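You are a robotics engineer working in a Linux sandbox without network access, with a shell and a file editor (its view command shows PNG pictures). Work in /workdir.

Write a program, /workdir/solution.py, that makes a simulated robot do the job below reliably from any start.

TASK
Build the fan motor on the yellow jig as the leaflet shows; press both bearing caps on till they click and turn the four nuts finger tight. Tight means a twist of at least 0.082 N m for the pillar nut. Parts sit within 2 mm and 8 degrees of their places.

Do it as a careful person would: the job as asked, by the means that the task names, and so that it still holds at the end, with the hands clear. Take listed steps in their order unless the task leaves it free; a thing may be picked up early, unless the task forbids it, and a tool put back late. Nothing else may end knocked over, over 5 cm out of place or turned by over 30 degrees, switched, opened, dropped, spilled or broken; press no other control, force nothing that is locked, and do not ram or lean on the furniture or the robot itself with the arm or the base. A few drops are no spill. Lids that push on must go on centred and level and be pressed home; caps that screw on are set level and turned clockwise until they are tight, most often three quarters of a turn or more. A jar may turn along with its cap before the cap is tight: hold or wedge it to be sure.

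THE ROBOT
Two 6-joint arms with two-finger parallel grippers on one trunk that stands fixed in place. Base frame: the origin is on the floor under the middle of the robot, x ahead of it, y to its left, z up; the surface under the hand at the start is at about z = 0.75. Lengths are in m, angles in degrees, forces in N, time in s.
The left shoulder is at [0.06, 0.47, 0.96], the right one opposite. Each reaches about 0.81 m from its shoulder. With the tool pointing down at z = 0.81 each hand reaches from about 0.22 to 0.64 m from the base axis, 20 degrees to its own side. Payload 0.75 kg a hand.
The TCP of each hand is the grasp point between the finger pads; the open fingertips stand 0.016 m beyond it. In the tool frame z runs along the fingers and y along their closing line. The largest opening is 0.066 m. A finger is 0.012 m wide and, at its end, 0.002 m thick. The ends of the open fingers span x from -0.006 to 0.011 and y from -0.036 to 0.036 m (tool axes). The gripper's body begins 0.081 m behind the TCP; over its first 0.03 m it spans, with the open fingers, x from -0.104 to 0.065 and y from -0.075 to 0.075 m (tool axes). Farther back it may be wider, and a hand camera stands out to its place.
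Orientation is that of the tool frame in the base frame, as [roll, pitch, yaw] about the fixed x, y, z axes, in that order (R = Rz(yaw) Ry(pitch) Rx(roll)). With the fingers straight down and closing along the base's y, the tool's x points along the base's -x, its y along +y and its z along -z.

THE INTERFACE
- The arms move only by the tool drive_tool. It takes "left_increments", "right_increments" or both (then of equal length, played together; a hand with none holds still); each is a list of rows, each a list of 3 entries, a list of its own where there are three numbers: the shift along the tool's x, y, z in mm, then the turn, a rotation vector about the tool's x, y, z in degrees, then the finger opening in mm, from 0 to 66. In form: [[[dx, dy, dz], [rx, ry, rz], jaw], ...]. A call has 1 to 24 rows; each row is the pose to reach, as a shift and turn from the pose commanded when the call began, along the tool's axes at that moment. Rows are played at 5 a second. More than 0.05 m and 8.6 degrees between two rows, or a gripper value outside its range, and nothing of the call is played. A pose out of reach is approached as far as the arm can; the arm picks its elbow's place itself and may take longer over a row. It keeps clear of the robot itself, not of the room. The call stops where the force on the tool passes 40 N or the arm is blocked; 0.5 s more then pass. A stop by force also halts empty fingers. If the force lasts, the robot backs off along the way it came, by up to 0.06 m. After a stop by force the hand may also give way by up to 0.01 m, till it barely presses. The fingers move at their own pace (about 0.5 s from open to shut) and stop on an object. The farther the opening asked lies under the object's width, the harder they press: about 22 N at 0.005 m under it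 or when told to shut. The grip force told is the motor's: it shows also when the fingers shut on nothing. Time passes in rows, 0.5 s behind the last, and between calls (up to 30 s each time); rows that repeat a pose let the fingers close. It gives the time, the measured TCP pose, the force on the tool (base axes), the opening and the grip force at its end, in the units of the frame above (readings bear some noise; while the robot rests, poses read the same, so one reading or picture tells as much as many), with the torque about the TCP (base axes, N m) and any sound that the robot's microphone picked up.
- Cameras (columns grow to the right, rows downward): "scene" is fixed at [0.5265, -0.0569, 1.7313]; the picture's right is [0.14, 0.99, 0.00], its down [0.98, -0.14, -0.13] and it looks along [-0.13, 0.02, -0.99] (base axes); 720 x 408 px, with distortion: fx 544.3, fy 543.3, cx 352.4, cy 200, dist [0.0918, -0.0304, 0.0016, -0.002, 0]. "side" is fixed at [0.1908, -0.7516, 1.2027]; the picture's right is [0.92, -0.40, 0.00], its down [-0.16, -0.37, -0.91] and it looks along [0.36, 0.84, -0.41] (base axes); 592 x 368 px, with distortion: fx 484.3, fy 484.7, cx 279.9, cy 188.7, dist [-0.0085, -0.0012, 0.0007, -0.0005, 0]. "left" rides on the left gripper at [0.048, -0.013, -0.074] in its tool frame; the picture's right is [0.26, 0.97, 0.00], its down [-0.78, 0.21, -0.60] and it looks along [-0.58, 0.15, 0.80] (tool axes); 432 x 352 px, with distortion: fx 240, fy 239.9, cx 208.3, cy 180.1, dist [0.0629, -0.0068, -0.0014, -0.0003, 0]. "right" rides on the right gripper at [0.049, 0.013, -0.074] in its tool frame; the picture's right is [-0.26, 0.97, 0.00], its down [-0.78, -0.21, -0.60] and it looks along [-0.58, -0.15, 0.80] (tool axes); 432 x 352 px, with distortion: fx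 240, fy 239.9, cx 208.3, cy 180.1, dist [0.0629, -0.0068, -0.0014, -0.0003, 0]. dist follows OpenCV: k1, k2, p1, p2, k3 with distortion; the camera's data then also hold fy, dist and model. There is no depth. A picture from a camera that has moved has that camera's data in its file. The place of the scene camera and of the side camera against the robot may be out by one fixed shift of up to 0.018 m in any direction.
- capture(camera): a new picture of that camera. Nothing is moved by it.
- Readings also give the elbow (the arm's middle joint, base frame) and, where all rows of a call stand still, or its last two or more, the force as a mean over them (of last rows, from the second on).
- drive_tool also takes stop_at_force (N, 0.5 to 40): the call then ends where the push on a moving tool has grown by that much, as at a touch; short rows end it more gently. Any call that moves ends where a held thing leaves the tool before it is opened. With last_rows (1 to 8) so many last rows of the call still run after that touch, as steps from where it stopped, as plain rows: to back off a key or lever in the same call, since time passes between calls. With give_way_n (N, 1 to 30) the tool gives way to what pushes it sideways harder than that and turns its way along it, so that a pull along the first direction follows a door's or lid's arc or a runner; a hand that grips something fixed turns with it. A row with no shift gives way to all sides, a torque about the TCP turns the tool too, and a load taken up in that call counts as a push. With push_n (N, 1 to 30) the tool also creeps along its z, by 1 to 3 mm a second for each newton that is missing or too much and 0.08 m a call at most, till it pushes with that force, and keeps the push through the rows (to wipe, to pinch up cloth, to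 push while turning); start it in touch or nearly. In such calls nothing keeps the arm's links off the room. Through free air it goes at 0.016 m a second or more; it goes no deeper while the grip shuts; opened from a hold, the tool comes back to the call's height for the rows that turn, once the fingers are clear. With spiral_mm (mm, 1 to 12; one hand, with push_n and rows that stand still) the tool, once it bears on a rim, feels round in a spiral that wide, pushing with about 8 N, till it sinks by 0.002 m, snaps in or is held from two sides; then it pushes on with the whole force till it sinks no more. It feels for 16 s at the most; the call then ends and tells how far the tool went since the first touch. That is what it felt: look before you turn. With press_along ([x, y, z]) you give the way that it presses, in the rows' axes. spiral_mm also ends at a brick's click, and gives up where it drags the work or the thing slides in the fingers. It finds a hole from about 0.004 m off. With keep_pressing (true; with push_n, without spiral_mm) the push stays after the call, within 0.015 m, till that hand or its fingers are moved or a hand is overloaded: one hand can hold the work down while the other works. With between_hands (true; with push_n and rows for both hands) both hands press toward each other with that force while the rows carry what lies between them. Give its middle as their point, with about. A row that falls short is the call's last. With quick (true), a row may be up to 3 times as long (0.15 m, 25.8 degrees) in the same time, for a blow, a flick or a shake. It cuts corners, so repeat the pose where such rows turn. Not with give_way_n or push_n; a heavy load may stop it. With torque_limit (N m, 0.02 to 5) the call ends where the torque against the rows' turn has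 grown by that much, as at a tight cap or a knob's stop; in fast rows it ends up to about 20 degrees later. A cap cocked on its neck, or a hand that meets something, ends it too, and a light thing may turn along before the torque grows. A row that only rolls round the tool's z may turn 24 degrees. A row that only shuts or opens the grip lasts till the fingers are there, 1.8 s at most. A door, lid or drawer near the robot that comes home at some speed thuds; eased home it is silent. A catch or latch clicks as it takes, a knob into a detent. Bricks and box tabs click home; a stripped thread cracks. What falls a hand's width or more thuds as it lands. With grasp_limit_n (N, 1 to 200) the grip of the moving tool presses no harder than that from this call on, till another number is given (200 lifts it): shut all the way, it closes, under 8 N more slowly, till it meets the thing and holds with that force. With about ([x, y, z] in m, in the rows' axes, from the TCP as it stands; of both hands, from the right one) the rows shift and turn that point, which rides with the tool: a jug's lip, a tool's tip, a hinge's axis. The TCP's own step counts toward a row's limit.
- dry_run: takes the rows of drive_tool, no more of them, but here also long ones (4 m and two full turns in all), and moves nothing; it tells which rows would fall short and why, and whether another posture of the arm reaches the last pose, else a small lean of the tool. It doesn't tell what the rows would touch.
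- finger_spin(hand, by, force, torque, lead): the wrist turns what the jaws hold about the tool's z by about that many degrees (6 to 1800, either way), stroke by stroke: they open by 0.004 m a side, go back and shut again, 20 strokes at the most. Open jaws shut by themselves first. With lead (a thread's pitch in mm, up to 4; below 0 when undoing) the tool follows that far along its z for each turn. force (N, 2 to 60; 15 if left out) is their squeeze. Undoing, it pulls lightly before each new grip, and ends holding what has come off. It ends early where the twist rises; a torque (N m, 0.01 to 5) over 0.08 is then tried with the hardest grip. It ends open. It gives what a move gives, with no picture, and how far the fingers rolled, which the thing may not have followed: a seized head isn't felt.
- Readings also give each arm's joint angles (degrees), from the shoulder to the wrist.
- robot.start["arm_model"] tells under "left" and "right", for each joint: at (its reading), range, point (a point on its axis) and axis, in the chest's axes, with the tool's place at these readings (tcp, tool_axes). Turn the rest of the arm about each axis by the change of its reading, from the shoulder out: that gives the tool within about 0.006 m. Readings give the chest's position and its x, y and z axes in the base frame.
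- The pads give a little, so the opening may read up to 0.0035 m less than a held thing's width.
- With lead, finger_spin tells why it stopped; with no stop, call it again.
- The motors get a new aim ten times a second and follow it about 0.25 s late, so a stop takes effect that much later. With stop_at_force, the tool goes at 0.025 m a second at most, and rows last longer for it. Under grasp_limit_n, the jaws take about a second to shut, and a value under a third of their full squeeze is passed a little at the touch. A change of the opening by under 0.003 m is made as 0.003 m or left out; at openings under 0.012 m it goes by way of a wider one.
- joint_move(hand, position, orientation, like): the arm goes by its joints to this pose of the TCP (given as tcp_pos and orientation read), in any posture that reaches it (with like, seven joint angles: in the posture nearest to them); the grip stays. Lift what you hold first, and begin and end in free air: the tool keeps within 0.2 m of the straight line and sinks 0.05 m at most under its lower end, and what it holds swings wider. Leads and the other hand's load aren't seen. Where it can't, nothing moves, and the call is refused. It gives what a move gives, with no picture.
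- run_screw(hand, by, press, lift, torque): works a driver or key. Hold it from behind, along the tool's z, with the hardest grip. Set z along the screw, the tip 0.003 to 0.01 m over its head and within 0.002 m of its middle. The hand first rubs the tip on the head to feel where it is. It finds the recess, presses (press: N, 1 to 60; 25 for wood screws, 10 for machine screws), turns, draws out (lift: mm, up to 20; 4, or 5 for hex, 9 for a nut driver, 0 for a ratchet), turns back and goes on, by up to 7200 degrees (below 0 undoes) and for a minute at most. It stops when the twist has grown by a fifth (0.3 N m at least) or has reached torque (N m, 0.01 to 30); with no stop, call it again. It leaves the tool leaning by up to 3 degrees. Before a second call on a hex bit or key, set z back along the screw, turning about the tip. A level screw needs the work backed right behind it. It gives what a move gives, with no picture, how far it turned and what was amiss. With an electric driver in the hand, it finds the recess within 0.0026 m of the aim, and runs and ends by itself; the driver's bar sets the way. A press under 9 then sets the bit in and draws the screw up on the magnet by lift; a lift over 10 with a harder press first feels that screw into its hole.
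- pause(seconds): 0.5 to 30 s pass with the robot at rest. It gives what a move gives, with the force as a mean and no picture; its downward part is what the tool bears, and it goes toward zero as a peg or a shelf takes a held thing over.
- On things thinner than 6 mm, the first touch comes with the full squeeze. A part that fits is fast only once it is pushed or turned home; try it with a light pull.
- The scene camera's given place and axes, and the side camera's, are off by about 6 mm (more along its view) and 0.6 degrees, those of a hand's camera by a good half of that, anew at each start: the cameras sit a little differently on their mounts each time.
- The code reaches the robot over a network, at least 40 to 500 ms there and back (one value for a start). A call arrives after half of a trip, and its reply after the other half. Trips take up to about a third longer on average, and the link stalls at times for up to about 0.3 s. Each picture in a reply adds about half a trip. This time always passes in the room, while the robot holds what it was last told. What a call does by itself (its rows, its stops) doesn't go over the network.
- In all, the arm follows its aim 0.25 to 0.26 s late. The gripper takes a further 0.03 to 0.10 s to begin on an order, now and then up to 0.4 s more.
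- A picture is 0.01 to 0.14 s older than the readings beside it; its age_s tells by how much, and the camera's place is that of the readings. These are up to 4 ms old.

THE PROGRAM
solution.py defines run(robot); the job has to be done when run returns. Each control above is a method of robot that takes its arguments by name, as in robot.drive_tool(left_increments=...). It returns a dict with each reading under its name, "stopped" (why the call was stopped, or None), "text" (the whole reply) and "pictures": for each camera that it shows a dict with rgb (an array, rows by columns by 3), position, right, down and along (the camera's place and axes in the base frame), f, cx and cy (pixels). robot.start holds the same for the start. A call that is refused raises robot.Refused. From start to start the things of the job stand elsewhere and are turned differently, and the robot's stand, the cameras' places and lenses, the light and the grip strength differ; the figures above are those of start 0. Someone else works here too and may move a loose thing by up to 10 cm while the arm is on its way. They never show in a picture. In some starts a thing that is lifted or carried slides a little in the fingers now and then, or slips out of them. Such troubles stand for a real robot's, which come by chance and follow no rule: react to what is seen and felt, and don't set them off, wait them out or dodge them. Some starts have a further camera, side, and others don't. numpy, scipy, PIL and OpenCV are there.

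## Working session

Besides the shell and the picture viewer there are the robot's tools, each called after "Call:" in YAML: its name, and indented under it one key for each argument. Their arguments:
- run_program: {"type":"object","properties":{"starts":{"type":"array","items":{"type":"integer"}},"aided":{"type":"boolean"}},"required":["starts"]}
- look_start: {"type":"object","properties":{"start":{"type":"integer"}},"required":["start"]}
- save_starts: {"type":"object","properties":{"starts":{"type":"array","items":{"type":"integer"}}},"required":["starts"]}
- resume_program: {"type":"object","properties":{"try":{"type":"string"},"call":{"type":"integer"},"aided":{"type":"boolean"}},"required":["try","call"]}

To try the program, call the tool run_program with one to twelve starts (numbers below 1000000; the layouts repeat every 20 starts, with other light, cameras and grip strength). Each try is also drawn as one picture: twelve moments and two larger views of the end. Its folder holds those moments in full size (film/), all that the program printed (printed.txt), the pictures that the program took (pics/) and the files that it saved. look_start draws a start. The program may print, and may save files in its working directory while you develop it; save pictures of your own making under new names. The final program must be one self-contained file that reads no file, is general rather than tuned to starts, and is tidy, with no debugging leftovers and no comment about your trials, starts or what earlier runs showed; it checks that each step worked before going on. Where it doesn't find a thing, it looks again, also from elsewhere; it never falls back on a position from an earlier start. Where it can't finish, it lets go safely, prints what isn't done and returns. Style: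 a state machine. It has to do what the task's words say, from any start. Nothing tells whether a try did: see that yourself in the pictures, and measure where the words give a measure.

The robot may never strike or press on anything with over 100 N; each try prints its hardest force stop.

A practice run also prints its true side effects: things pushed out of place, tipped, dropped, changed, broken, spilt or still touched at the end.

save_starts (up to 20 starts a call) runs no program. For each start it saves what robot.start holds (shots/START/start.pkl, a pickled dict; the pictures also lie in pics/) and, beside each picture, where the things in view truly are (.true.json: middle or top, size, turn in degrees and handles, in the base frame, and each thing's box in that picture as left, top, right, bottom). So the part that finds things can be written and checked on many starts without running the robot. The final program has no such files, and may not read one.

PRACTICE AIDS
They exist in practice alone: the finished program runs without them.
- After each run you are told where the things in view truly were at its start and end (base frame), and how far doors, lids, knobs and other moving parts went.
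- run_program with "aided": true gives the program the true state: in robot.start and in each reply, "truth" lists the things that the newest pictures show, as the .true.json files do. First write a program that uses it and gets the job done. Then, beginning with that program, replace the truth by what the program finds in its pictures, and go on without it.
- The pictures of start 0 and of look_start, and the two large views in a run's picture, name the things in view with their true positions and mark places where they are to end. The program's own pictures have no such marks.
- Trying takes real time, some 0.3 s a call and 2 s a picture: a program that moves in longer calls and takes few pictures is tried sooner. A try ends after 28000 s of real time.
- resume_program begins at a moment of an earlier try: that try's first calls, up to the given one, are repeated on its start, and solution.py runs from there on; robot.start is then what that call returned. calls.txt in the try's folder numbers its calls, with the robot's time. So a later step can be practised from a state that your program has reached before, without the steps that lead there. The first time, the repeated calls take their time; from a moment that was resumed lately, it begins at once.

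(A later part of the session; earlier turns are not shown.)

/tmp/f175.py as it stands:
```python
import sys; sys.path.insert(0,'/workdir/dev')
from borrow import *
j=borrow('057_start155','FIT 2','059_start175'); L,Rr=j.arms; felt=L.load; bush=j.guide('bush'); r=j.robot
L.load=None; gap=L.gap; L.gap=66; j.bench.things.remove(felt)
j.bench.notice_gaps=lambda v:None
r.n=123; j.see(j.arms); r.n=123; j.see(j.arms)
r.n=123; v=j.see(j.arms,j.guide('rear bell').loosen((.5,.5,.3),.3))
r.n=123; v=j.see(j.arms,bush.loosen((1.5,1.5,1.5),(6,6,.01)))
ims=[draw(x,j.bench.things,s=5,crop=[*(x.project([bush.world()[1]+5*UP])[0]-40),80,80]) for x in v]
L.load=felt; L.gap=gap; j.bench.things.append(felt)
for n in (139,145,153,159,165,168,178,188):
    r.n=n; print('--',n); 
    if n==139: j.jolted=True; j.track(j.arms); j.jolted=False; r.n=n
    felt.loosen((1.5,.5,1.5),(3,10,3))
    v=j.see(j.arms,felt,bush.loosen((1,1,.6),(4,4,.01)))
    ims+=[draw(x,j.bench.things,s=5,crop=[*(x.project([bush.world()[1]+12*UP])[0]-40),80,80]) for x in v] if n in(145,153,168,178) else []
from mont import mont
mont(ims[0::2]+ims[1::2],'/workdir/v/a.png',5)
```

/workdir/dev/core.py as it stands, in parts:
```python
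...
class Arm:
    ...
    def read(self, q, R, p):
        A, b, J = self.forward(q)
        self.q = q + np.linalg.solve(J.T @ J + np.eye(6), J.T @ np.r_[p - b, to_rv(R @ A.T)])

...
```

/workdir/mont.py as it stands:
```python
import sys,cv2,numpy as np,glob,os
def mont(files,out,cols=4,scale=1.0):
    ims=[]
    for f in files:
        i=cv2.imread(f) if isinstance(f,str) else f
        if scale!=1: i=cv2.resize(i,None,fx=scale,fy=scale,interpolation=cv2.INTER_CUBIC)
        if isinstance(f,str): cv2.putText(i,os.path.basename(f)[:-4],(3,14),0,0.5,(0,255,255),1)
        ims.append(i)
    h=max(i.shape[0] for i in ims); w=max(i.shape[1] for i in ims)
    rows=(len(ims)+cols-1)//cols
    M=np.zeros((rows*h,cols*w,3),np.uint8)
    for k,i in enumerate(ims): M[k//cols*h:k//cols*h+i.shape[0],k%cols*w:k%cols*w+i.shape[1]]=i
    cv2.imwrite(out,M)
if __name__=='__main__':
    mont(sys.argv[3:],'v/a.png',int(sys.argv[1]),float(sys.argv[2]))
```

View /workdir/v/a.png

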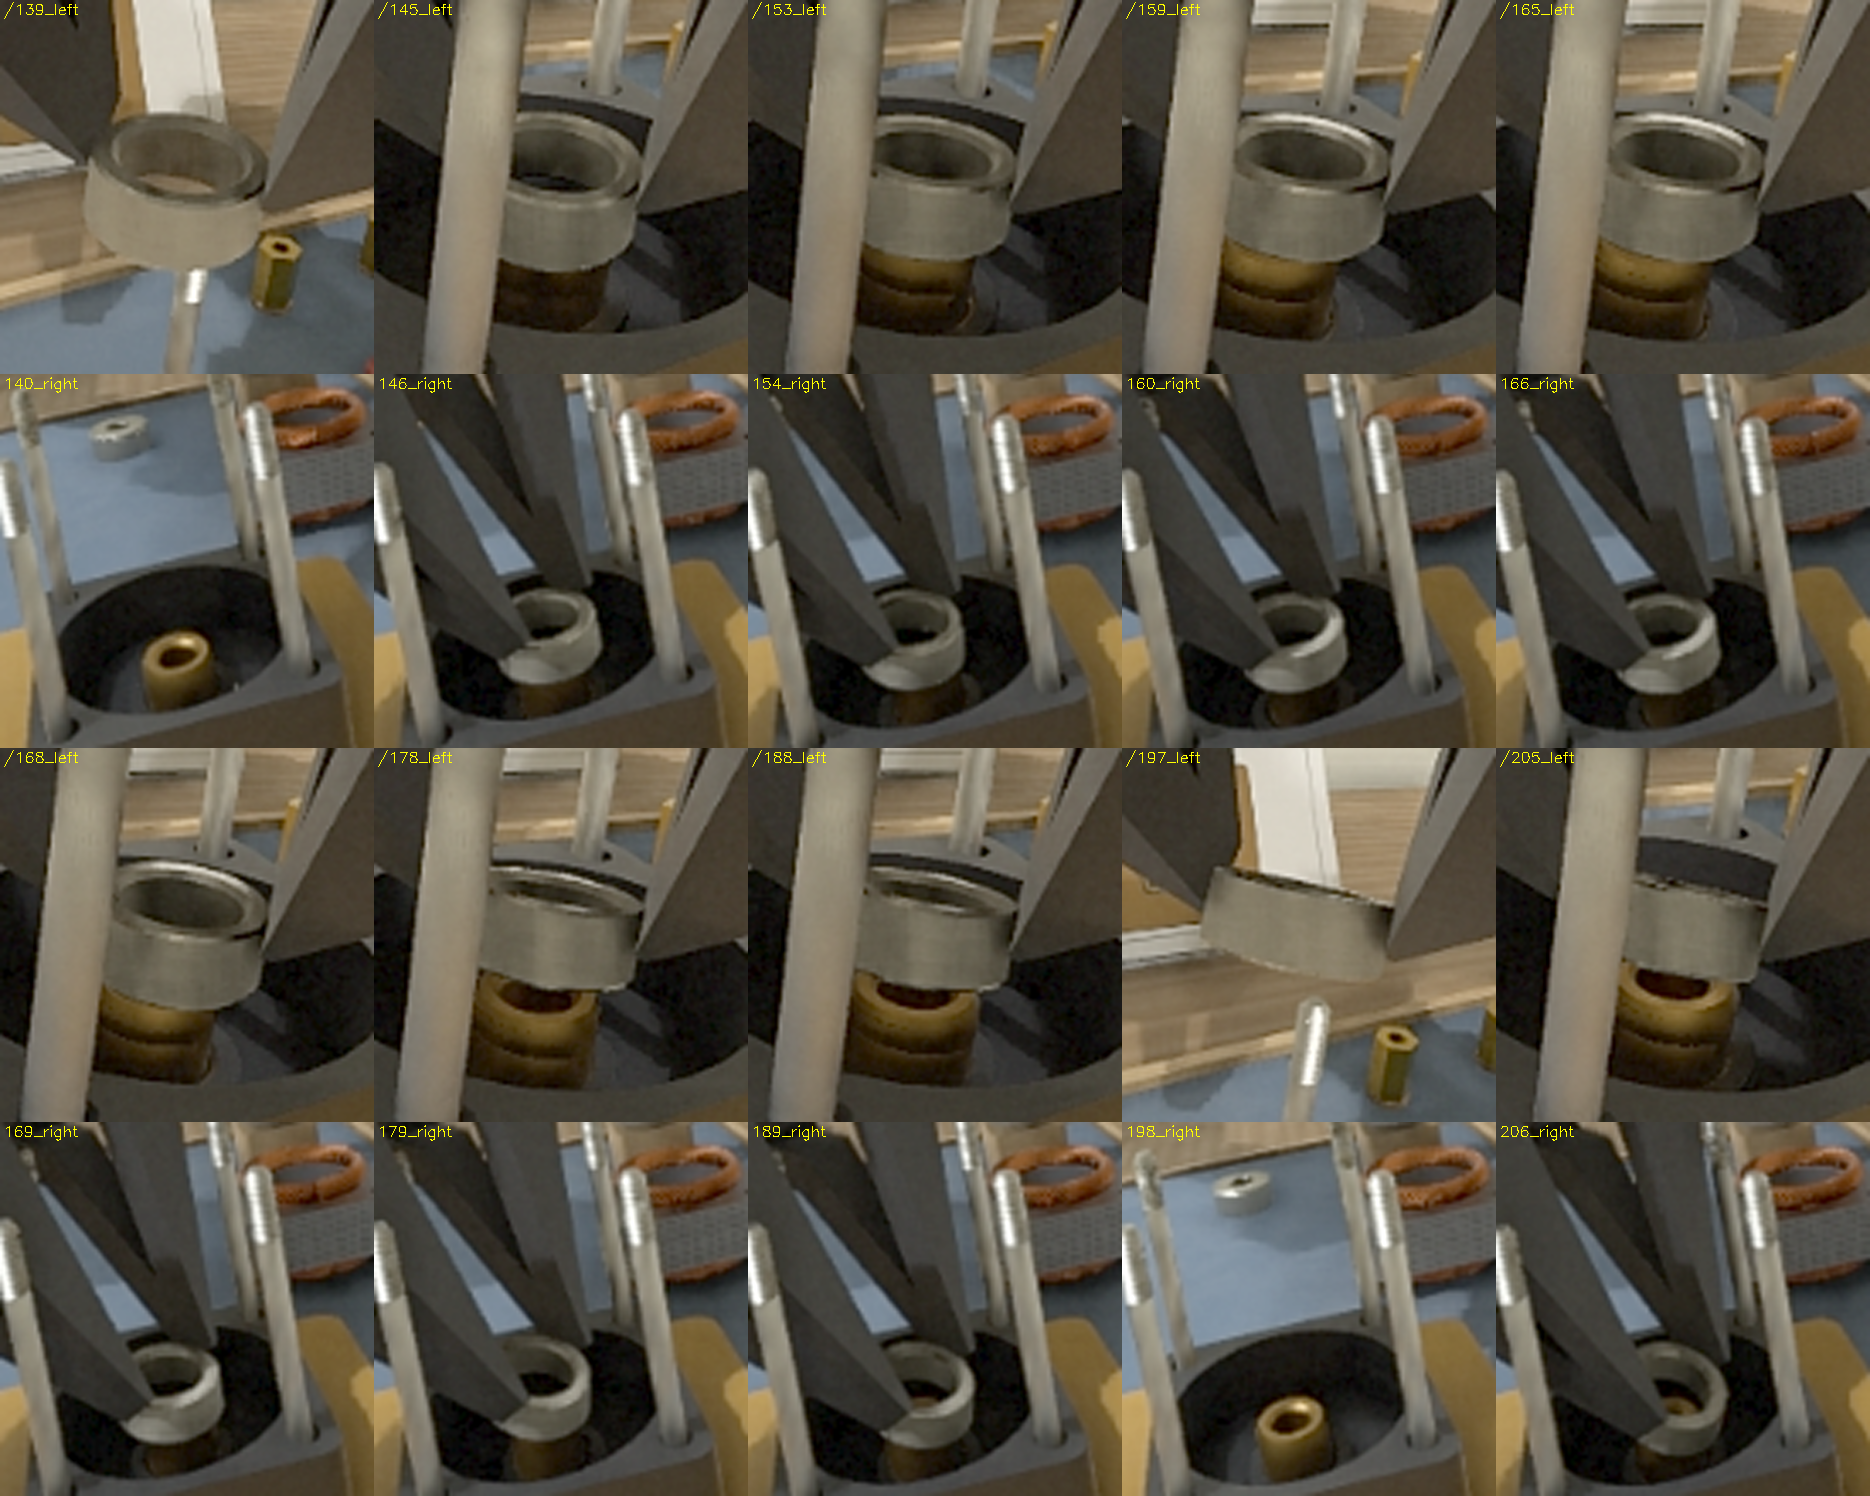

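```bash
cd /workdir && sed -i "1s#.*#import sys; sys.path[:0]=['/workdir/dev','/workdir']#" /tmp/f175.py && python3 /tmp/f175.py | cut -c1-330; rm -rf see
```

```text
    125 see l 0.67/2639 sur [-6.6 -9.9  1. ] 2.8 r 0.72/1959 sur [-1.1 -0.7 -0.6] 1.3
    125 see l 0.67/2639 sur [ 0. -0.  0.] 0.0 r 0.72/1960 sur [-0.  0. -0.] 0.0
    125 see l 0.80/2648 sur [-0.1 -0.1 -0.1] 0.0 r 0.76/1974 sur [-0.1 -0.6 -0.3] 0.0 | rear bell 0.81 0.28 1403 moved [-0.2 -1.1 -0. ] [-0. -0.  0.] at [ 0.6 -0.7 24.1] [-0. -0. -1.]
    125 see l 0.82/2651 sur [-0. -0. -0.] 0.0 r 0.78/1972 sur [-0.  -0.2  0. ] 0.0 | bush 0.81 0.22 183 moved [ 0.4 -0.7  0. ] [ 3.  1. -0.] at [-0.  -0.7 28. ] [ 3.  1. -1.]
-- 139
    141 see l 0.78/2183 sur [-0.6 -0.3 -0.5] 0.5 r 0.80/2059 sur [ 0.  -0.4 -0.1] 0.0 | felt 0.55 0.08 433 moved [ 0.7 -0.2 -0. ] [ 0.  2. -0.] at [  1.3  -3.5 113.1] [ 2.  0. 24.]
    147 see l 0.79/1902 sur [-0.4 -0.4 -0.5] 0.3 r 0.81/1685 sur [-0.1 -0.   0. ] 0.0 | felt 0.73 0.04 392 moved [ 1.8  1.5 -0.4] [-1.  2.  1.] at [ 1.   0.7 39.8] [ 2. -0. 24.]
    141 see l 0.78/2195 sur [0.2 0.2 0.3] 0.2 r 0.79/2056 sur [ 0.  -0.1 -0. ] 0.0 | felt 0.53 0.09 428 moved [-0.8 -0.2 -0.1] [-1.  0.  1.] at [  2.2  -2.1 113.1] [ 3. -2. 24.] | bush 0.70 0.25 97 moved [-0.   0.1  0.1] [ 1.  0. -0.] at [-0.1 -0.6 28.1] [ 3.  1. -1.]
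-- 145
    147 see l 0.79/1925 sur [-0.2 -0.2 -0.3] 0.2 r 0.81/1697 sur [-0.1  0.   0. ] 0.0 | felt 0.71 0.04 398 moved [0.2 0.3 0.2] [-0. -2.  0.] at [ 1.4  0.4 40.1] [ 2. -2. 24.] | bush 0.63 0.09 79 moved [ 0.3 -0.3  0.2] [2. 2. 0.] at [ 0.2 -0.9 28.3] [ 6.  3. -1.]
-- 153
    155 see l 0.74/1910 sur [0.5 0.2 0.6] 0.0 r 0.80/1697 sur [-0.   0.   0.1] 0.0 | felt 0.71 0.03 373 moved [-0.3 -0.2 -0.5] [ 0.  5. -0.] at [ 0.3  0.1 41.4] [ 6.  0. 24.] | bush 0.61 0.13 85 moved [ 0.1  0.4 -0. ] [-0. -0. -0.] at [ 0.3 -0.5 28.3] [ 6.  3. -1.]
-- 159
    161 see l 0.75/1964 sur [-0.3 -0.3 -0.5] 0.1 r 0.80/1686 sur [0.  0.1 0. ] 0.0 | felt 0.76 0.10 381 moved [ 1.  -0.1 -1.1] [ 0.  3. -0.] at [ 0.6 -1.2 41.8] [ 5.  1. 24.] | bush 0.68 0.11 75 moved [ 0.3  0.3 -0.1] [ 2.  0. -0.] at [ 0.6 -0.3 28.2] [ 8.  3. -1.]
-- 165
    167 see l 0.75/1964 sur [ 0.1 -0.2  0.1] 0.0 r 0.81/1691 sur [-0. -0. -0.] 0.0 | felt 0.74 0.10 386 moved [ 0.  -0.1  0. ] [ 0. -0. -0.] at [ 0.4 -1.1 42. ] [ 5.  1. 24.] | bush 0.80 0.11 76 moved [0.1 0.2 0.1] [ 2. -1. -0.] at [ 0.7 -0.1 28.3] [ 9.  2. -1.]
-- 168
    170 see l 0.74/1952 sur [-0.  -0.  -0.1] 0.0 r 0.80/1695 sur [0. 0. 0.] 0.0 | felt 0.75 0.09 382 moved [ 0.  -0.2 -0. ] [ 1.  0. -1.] at [ 0.1 -1.1 41.5] [ 5.  1. 24.] | bush 0.77 0.13 71 moved [ 0.1  0.3 -0.1] [ 1. -2.  0.] at [ 0.9  0.2 28.1] [10. -0. -1.]
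-- 178
    180 see l 0.61/1996 sur [ 0.2  0.3 -0. ] 0.1 r 0.76/1701 sur [-0.   0.1 -0. ] 0.0 | felt 0.59 0.12 376 moved [-1.3 -0.3 -0.8] [ 1.  4. -1.] at [ 0.6 -1.7 43.3] [ 8.  4. 24.] | bush 0.44 0.11 134 moved [-0.7  0.2  0.3] [-2. -1. -0.] at [ 0.2  0.4 28.4] [ 8. -2. -1.]
-- 188
    190 see l 0.64/1940 sur [ 0.1  0.1 -0.1] 0.1 r 0.77/1673 sur [-0.   0.1  0. ] 0.0 | felt 0.64 0.07 359 moved [ 1.3 -0.4 -1.2] [-0.  3.  0.] at [ 0.8 -1.3 41.7] [11.  6. 24.] | bush 0.50 0.10 113 moved [-0.7  0.4 -0.3] [-3.  1. -0.] at [-0.5  0.8 28.1] [ 6. -1. -1.]
```

View /workdir/v/a.png

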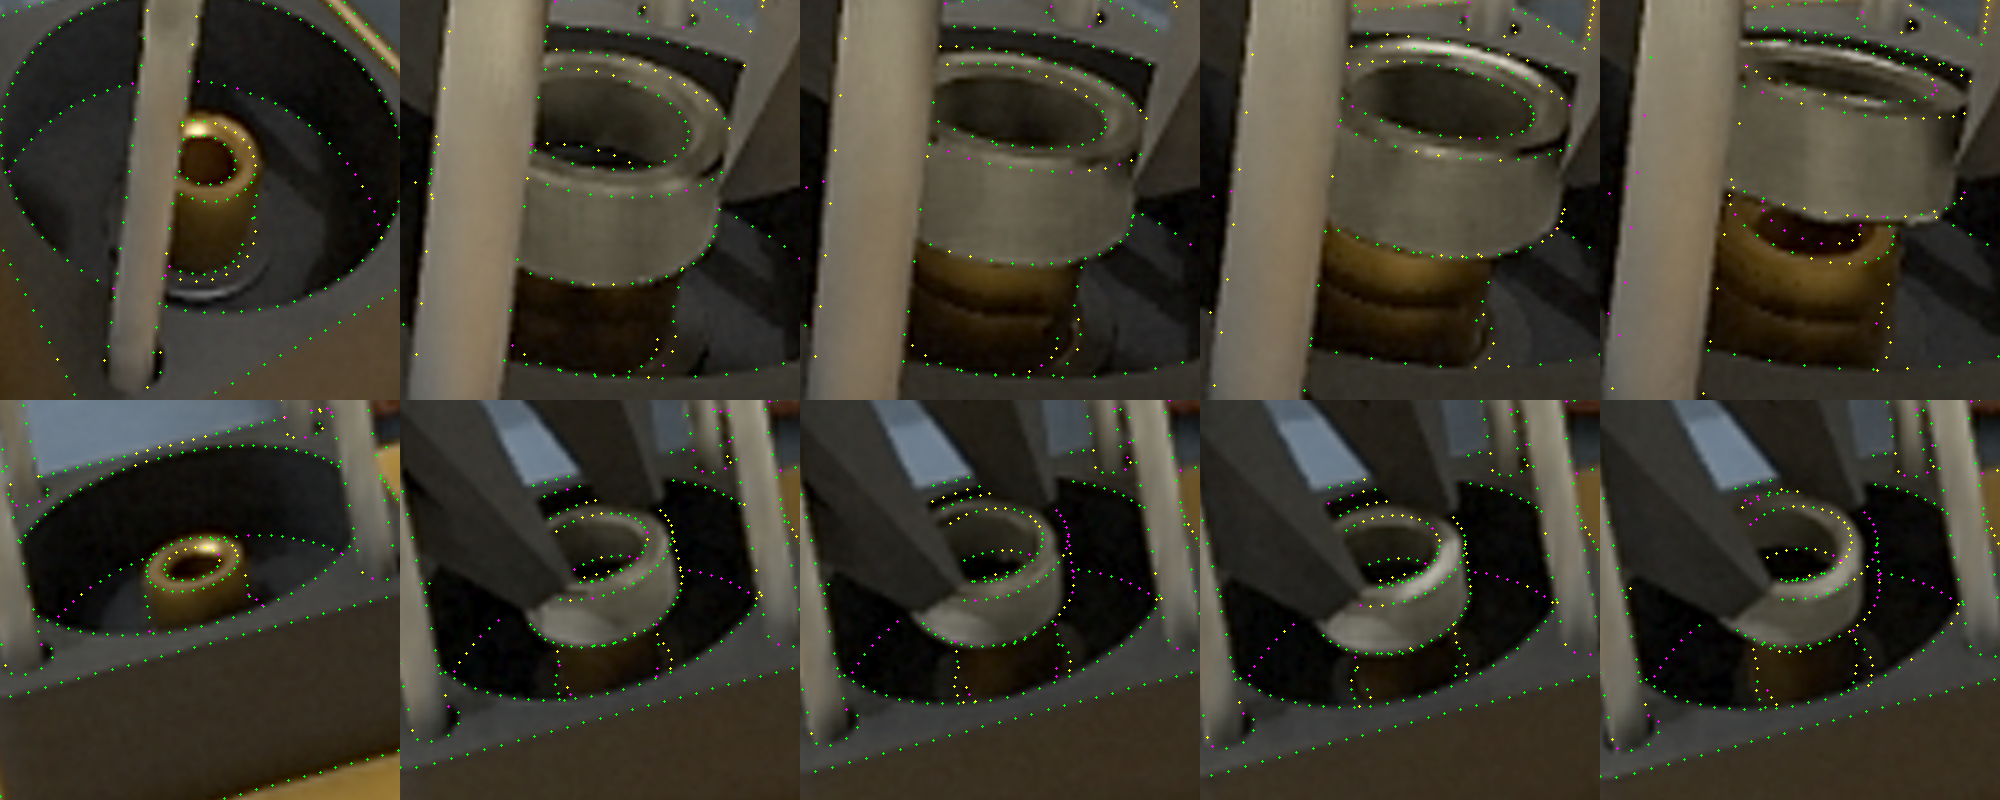

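```bash
cd /workdir && cat > /tmp/felt.py <<'EOF'
import glob,re,sys
for d in sorted(glob.glob('/workdir/runs/05[0467]_*')+glob.glob('/workdir/runs/051_*')):
    try: L=open(d+'/log.txt').read().split('\n'); T={int(l.split()[0]):l.split()[-1] for l in open(d+'/trace.txt') if 'REFUSED' not in l}
    except: continue
    out=d[-12:]
    for st in (2,9):
        on=False; t=''
        for l in L:
            m=re.match(r'(\d+) t=\d+ (\w+) (\d+)',l)
            if m:
                on=m.group(2)=='FIT' and int(m.group(3))==st
                if on: n=int(m.group(1)); t+=' gap %.1f'%(1000*float(T[max(k for k in T if k<=n)]))
            elif on:
                if ' sink ' in l: t+=' s'
                if 'wiggled' in l: t+=' w'+''.join(l.split()[2:5])
                if 'release at' in l: t+=' rel '+l.split()[3]
        out+=' | %-45s'%t[:70]
    print(out)
EOF
python3 /tmp/felt.py; awk '$1>=118 && $1<=165' runs/059_start175/calls.txt | tr '\n' ';' | sed 's/ s / /g'
```

```text
050_start110 |  gap 20.5 s rel 29.6                          |  gap 20.8 s gap 20.8 s s rel 85.6            
050_start111 |                                               |                                              
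050_start112 |  gap 20.9 s rel 31.1                          |  gap 20.7 s gap 20.7 s gap 20.7 s s w89.3->89.0 rel 88.0
050_start113 |  gap 20.5 s rel 31.4                          |  gap 20.6 s s rel 85.0                       
050_start114 |  gap 20.5 s rel 31.0                          |  gap 20.8 s s rel 84.5                       
050_start115 |  gap 20.5 s rel 30.5                          |  gap 20.8 s s rel 86.2                       
050_start116 |  gap 20.5 s rel 31.3                          |  gap 19.8 s gap 19.8 s gap 20.0 s s w90.2->88.0 rel 86.8
050_start117 |  gap 20.6 gap 20.6 s rel 30.0                 |  gap 20.9 s s rel 85.0                       
050_start118 |  gap 20.7 gap 20.7 s rel 32.7                 |  gap 20.7 s gap 20.7 s s rel 85.3            
050_start119 |                                               |                                              
050_start120 |                                               |                                              
050_start121 |                                               |                                              
051_start122 |  gap 20.6 s rel 31.6                          |  gap 21.6 s s rel 86.0                       
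051_start123 |  gap 20.8 s rel 29.6                          |  gap 20.5 s s rel 85.7                       
051_start124 |  gap 20.8 s rel 31.3                          |  gap 20.8 s s rel 85.9                       
051_start125 |  gap 20.5 s rel 29.7                          |  gap 20.9 s s rel 85.5                       
051_start126 |  gap 20.5 s rel 30.6                          |  gap 20.8 s s rel 86.2                       
051_start127 |  gap 20.6 s rel 30.5                          |  gap 20.7 s s rel 85.4                       
051_start128 |  gap 20.6 s rel 31.8                          |  gap 20.8 s s rel 85.3                       
051_start129 |  gap 20.4 s rel 30.2                          |  gap 20.6 s s rel 85.9                       
051_start130 |  gap 20.5 s rel 30.5                          |  gap 21.1 s s rel 85.6                       
051_start131 |  gap 20.8 s rel 30.0                          |  gap 20.8 s s rel 84.6                       
054_start122 |  gap 20.9 s rel 33.4                          |  gap 20.6 s s rel 86.9                       
054_start126 |  gap 20.8 s rel 31.5                          |  gap 20.8 s s rel 85.7                       
054_start129 |  gap 19.7 s rel 31.6                          |  gap 20.9 s s rel 85.4                       
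054_start132 |  gap 20.4 s rel 30.2                          |  gap 20.7 s s rel 85.9                       
054_start133 |  gap 21.0 gap 19.6 s w35.0->36.4              |                                              
054_start134 |  gap 20.7 s rel 31.4                          |  gap 20.7 s s rel 86.5                       
054_start135 |  gap 20.6 s rel 32.0                          |  gap 20.3 s s rel 85.7                       
054_start136 |  gap 20.6 s rel 30.4                          |  gap 20.7 s s rel 86.6                       
054_start137 |  gap 20.7 s rel 30.2                          |  gap 21.5 s s rel 86.3                       
054_start138 |  gap 20.5 s rel 29.7                          |  gap 20.8 s s rel 85.5                       
054_start139 |  gap 20.6 s rel 30.0                          |  gap 20.8 s s rel 86.0                       
054_start140 |  gap 20.7 s rel 31.0                          |  gap 20.7 s s rel 85.3                       
056_start141 |  gap 20.7 s rel 30.2                          |  gap 20.7 s s rel 85.4                       
056_start142 |  gap 20.5 s w36.7->33.6 rel 31.7              |  gap 20.9 s s rel 86.0                       
056_start143 |  gap 21.0 s rel 31.3                          |  gap 20.8 s s rel 84.3                       
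056_start144 |  gap 20.8 s rel 31.3                          |  gap 20.5 s s rel 86.4                       
056_start145 |  gap 20.7 s rel 30.1                          |  gap 20.7 s s rel 85.3                       
056_start146 |  gap 20.8 s rel 30.5                          |  gap 20.8 s s rel 85.9                       
056_start147 |  gap 20.7 s rel 30.4                          |  gap 20.7 s s rel 85.7                       
056_start148 |  gap 20.7 s rel 29.7                          |  gap 20.7 s s rel 86.6                       
056_start149 |  gap 20.6 s rel 29.6                          |  gap 20.4 s s rel 85.5                       
056_start150 |  gap 20.7 s rel 30.5                          |  gap 20.3 s s w93.0->87.6 rel 85.2           
056_start151 |  gap 20.2 s rel 30.4                          |  gap 20.5 s s rel 86.3                       
056_start152 |  gap 20.5 s rel 29.1                          |  gap 20.8 s s rel 85.5                       
057_start153 |  gap 20.8                                     |  gap 20.8 s s rel 85.2                       
057_start154 |  gap 21.0 s rel 31.7                          |  gap 20.0 s s rel 84.6                       
057_start155 |  gap 20.7 s rel 32.9                          |  gap 20.7 s s rel 85.1                       
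057_start156 |  gap 20.3 s rel 30.0                          |  gap 21.3 s s rel 85.9                       
057_start157 |  gap 19.5 s rel 30.4                          |  gap 20.9 s s rel 85.4                       
057_start158 |  gap 20.6 s w38.5->34.0 rel 31.6              |  gap 20.6 s s w91.2->89.0 w88.7->89.1 w88.8->89.1 w88.6->89.0 rel 88.8
057_start159 |  gap 20.7 s rel 30.2                          |  gap 20.7 s s rel 86.3                       
057_start160 |  gap 21.5 s rel 29.4                          |  gap 20.6 s s rel 85.0                       
057_start161 |  gap 20.8 s rel 30.3                          |  gap 20.8 s s w93.0->87.2 rel 85.8           
057_start162 |  gap 20.9 s rel 30.3                          |  gap 20.9 s s rel 85.2                       
057_start163 |  gap 20.5 s rel 32.0                          |  gap 20.7 s s rel 85.3                       
057_start164 |  gap 20.9 s w35.3->34.4 rel 34.2              |  gap 20.7 s s rel 86.0                       
118 195.6 joint_move;119 196.6 joint_move;120 196.8 capture;121 197.2 capture;122 199.2 drive_tool;123 204.3 drive_tool;124 206.3 drive_tool;125 207.2 joint_move;126 208.2 joint_move;127 208.5 capture;128 208.9 capture;129 209.7 capture;130 210.0 capture;131 211.5 joint_move;132 212.5 joint_move;133 212.8 capture;134 213.1 capture;135 213.8 capture;136 214.2 capture;137 215.7 joint_move;138 216.7 joint_move;139 216.9 capture;140 217.3 capture;141 217.9 capture;142 218.3 capture;143 220.4 drive_tool;144 225.5 drive_tool;145 227.5 drive_tool;146 228.5 joint_move;147 229.5 joint_move;148 230.4 joint_move;149 231.4 joint_move;150 231.7 capture;151 232.0 capture;152 232.8 capture;153 233.2 capture;154 234.6 joint_move;155 235.6 joint_move;156 236.6 joint_move;157 237.6 joint_move;158 238.6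 joint_move;159 239.6 joint_move;160 239.8 capture;161 240.2 capture;162 240.9 capture;163 241.3 capture;164 243.5 drive_tool;165 248.7 drive_tool;
```

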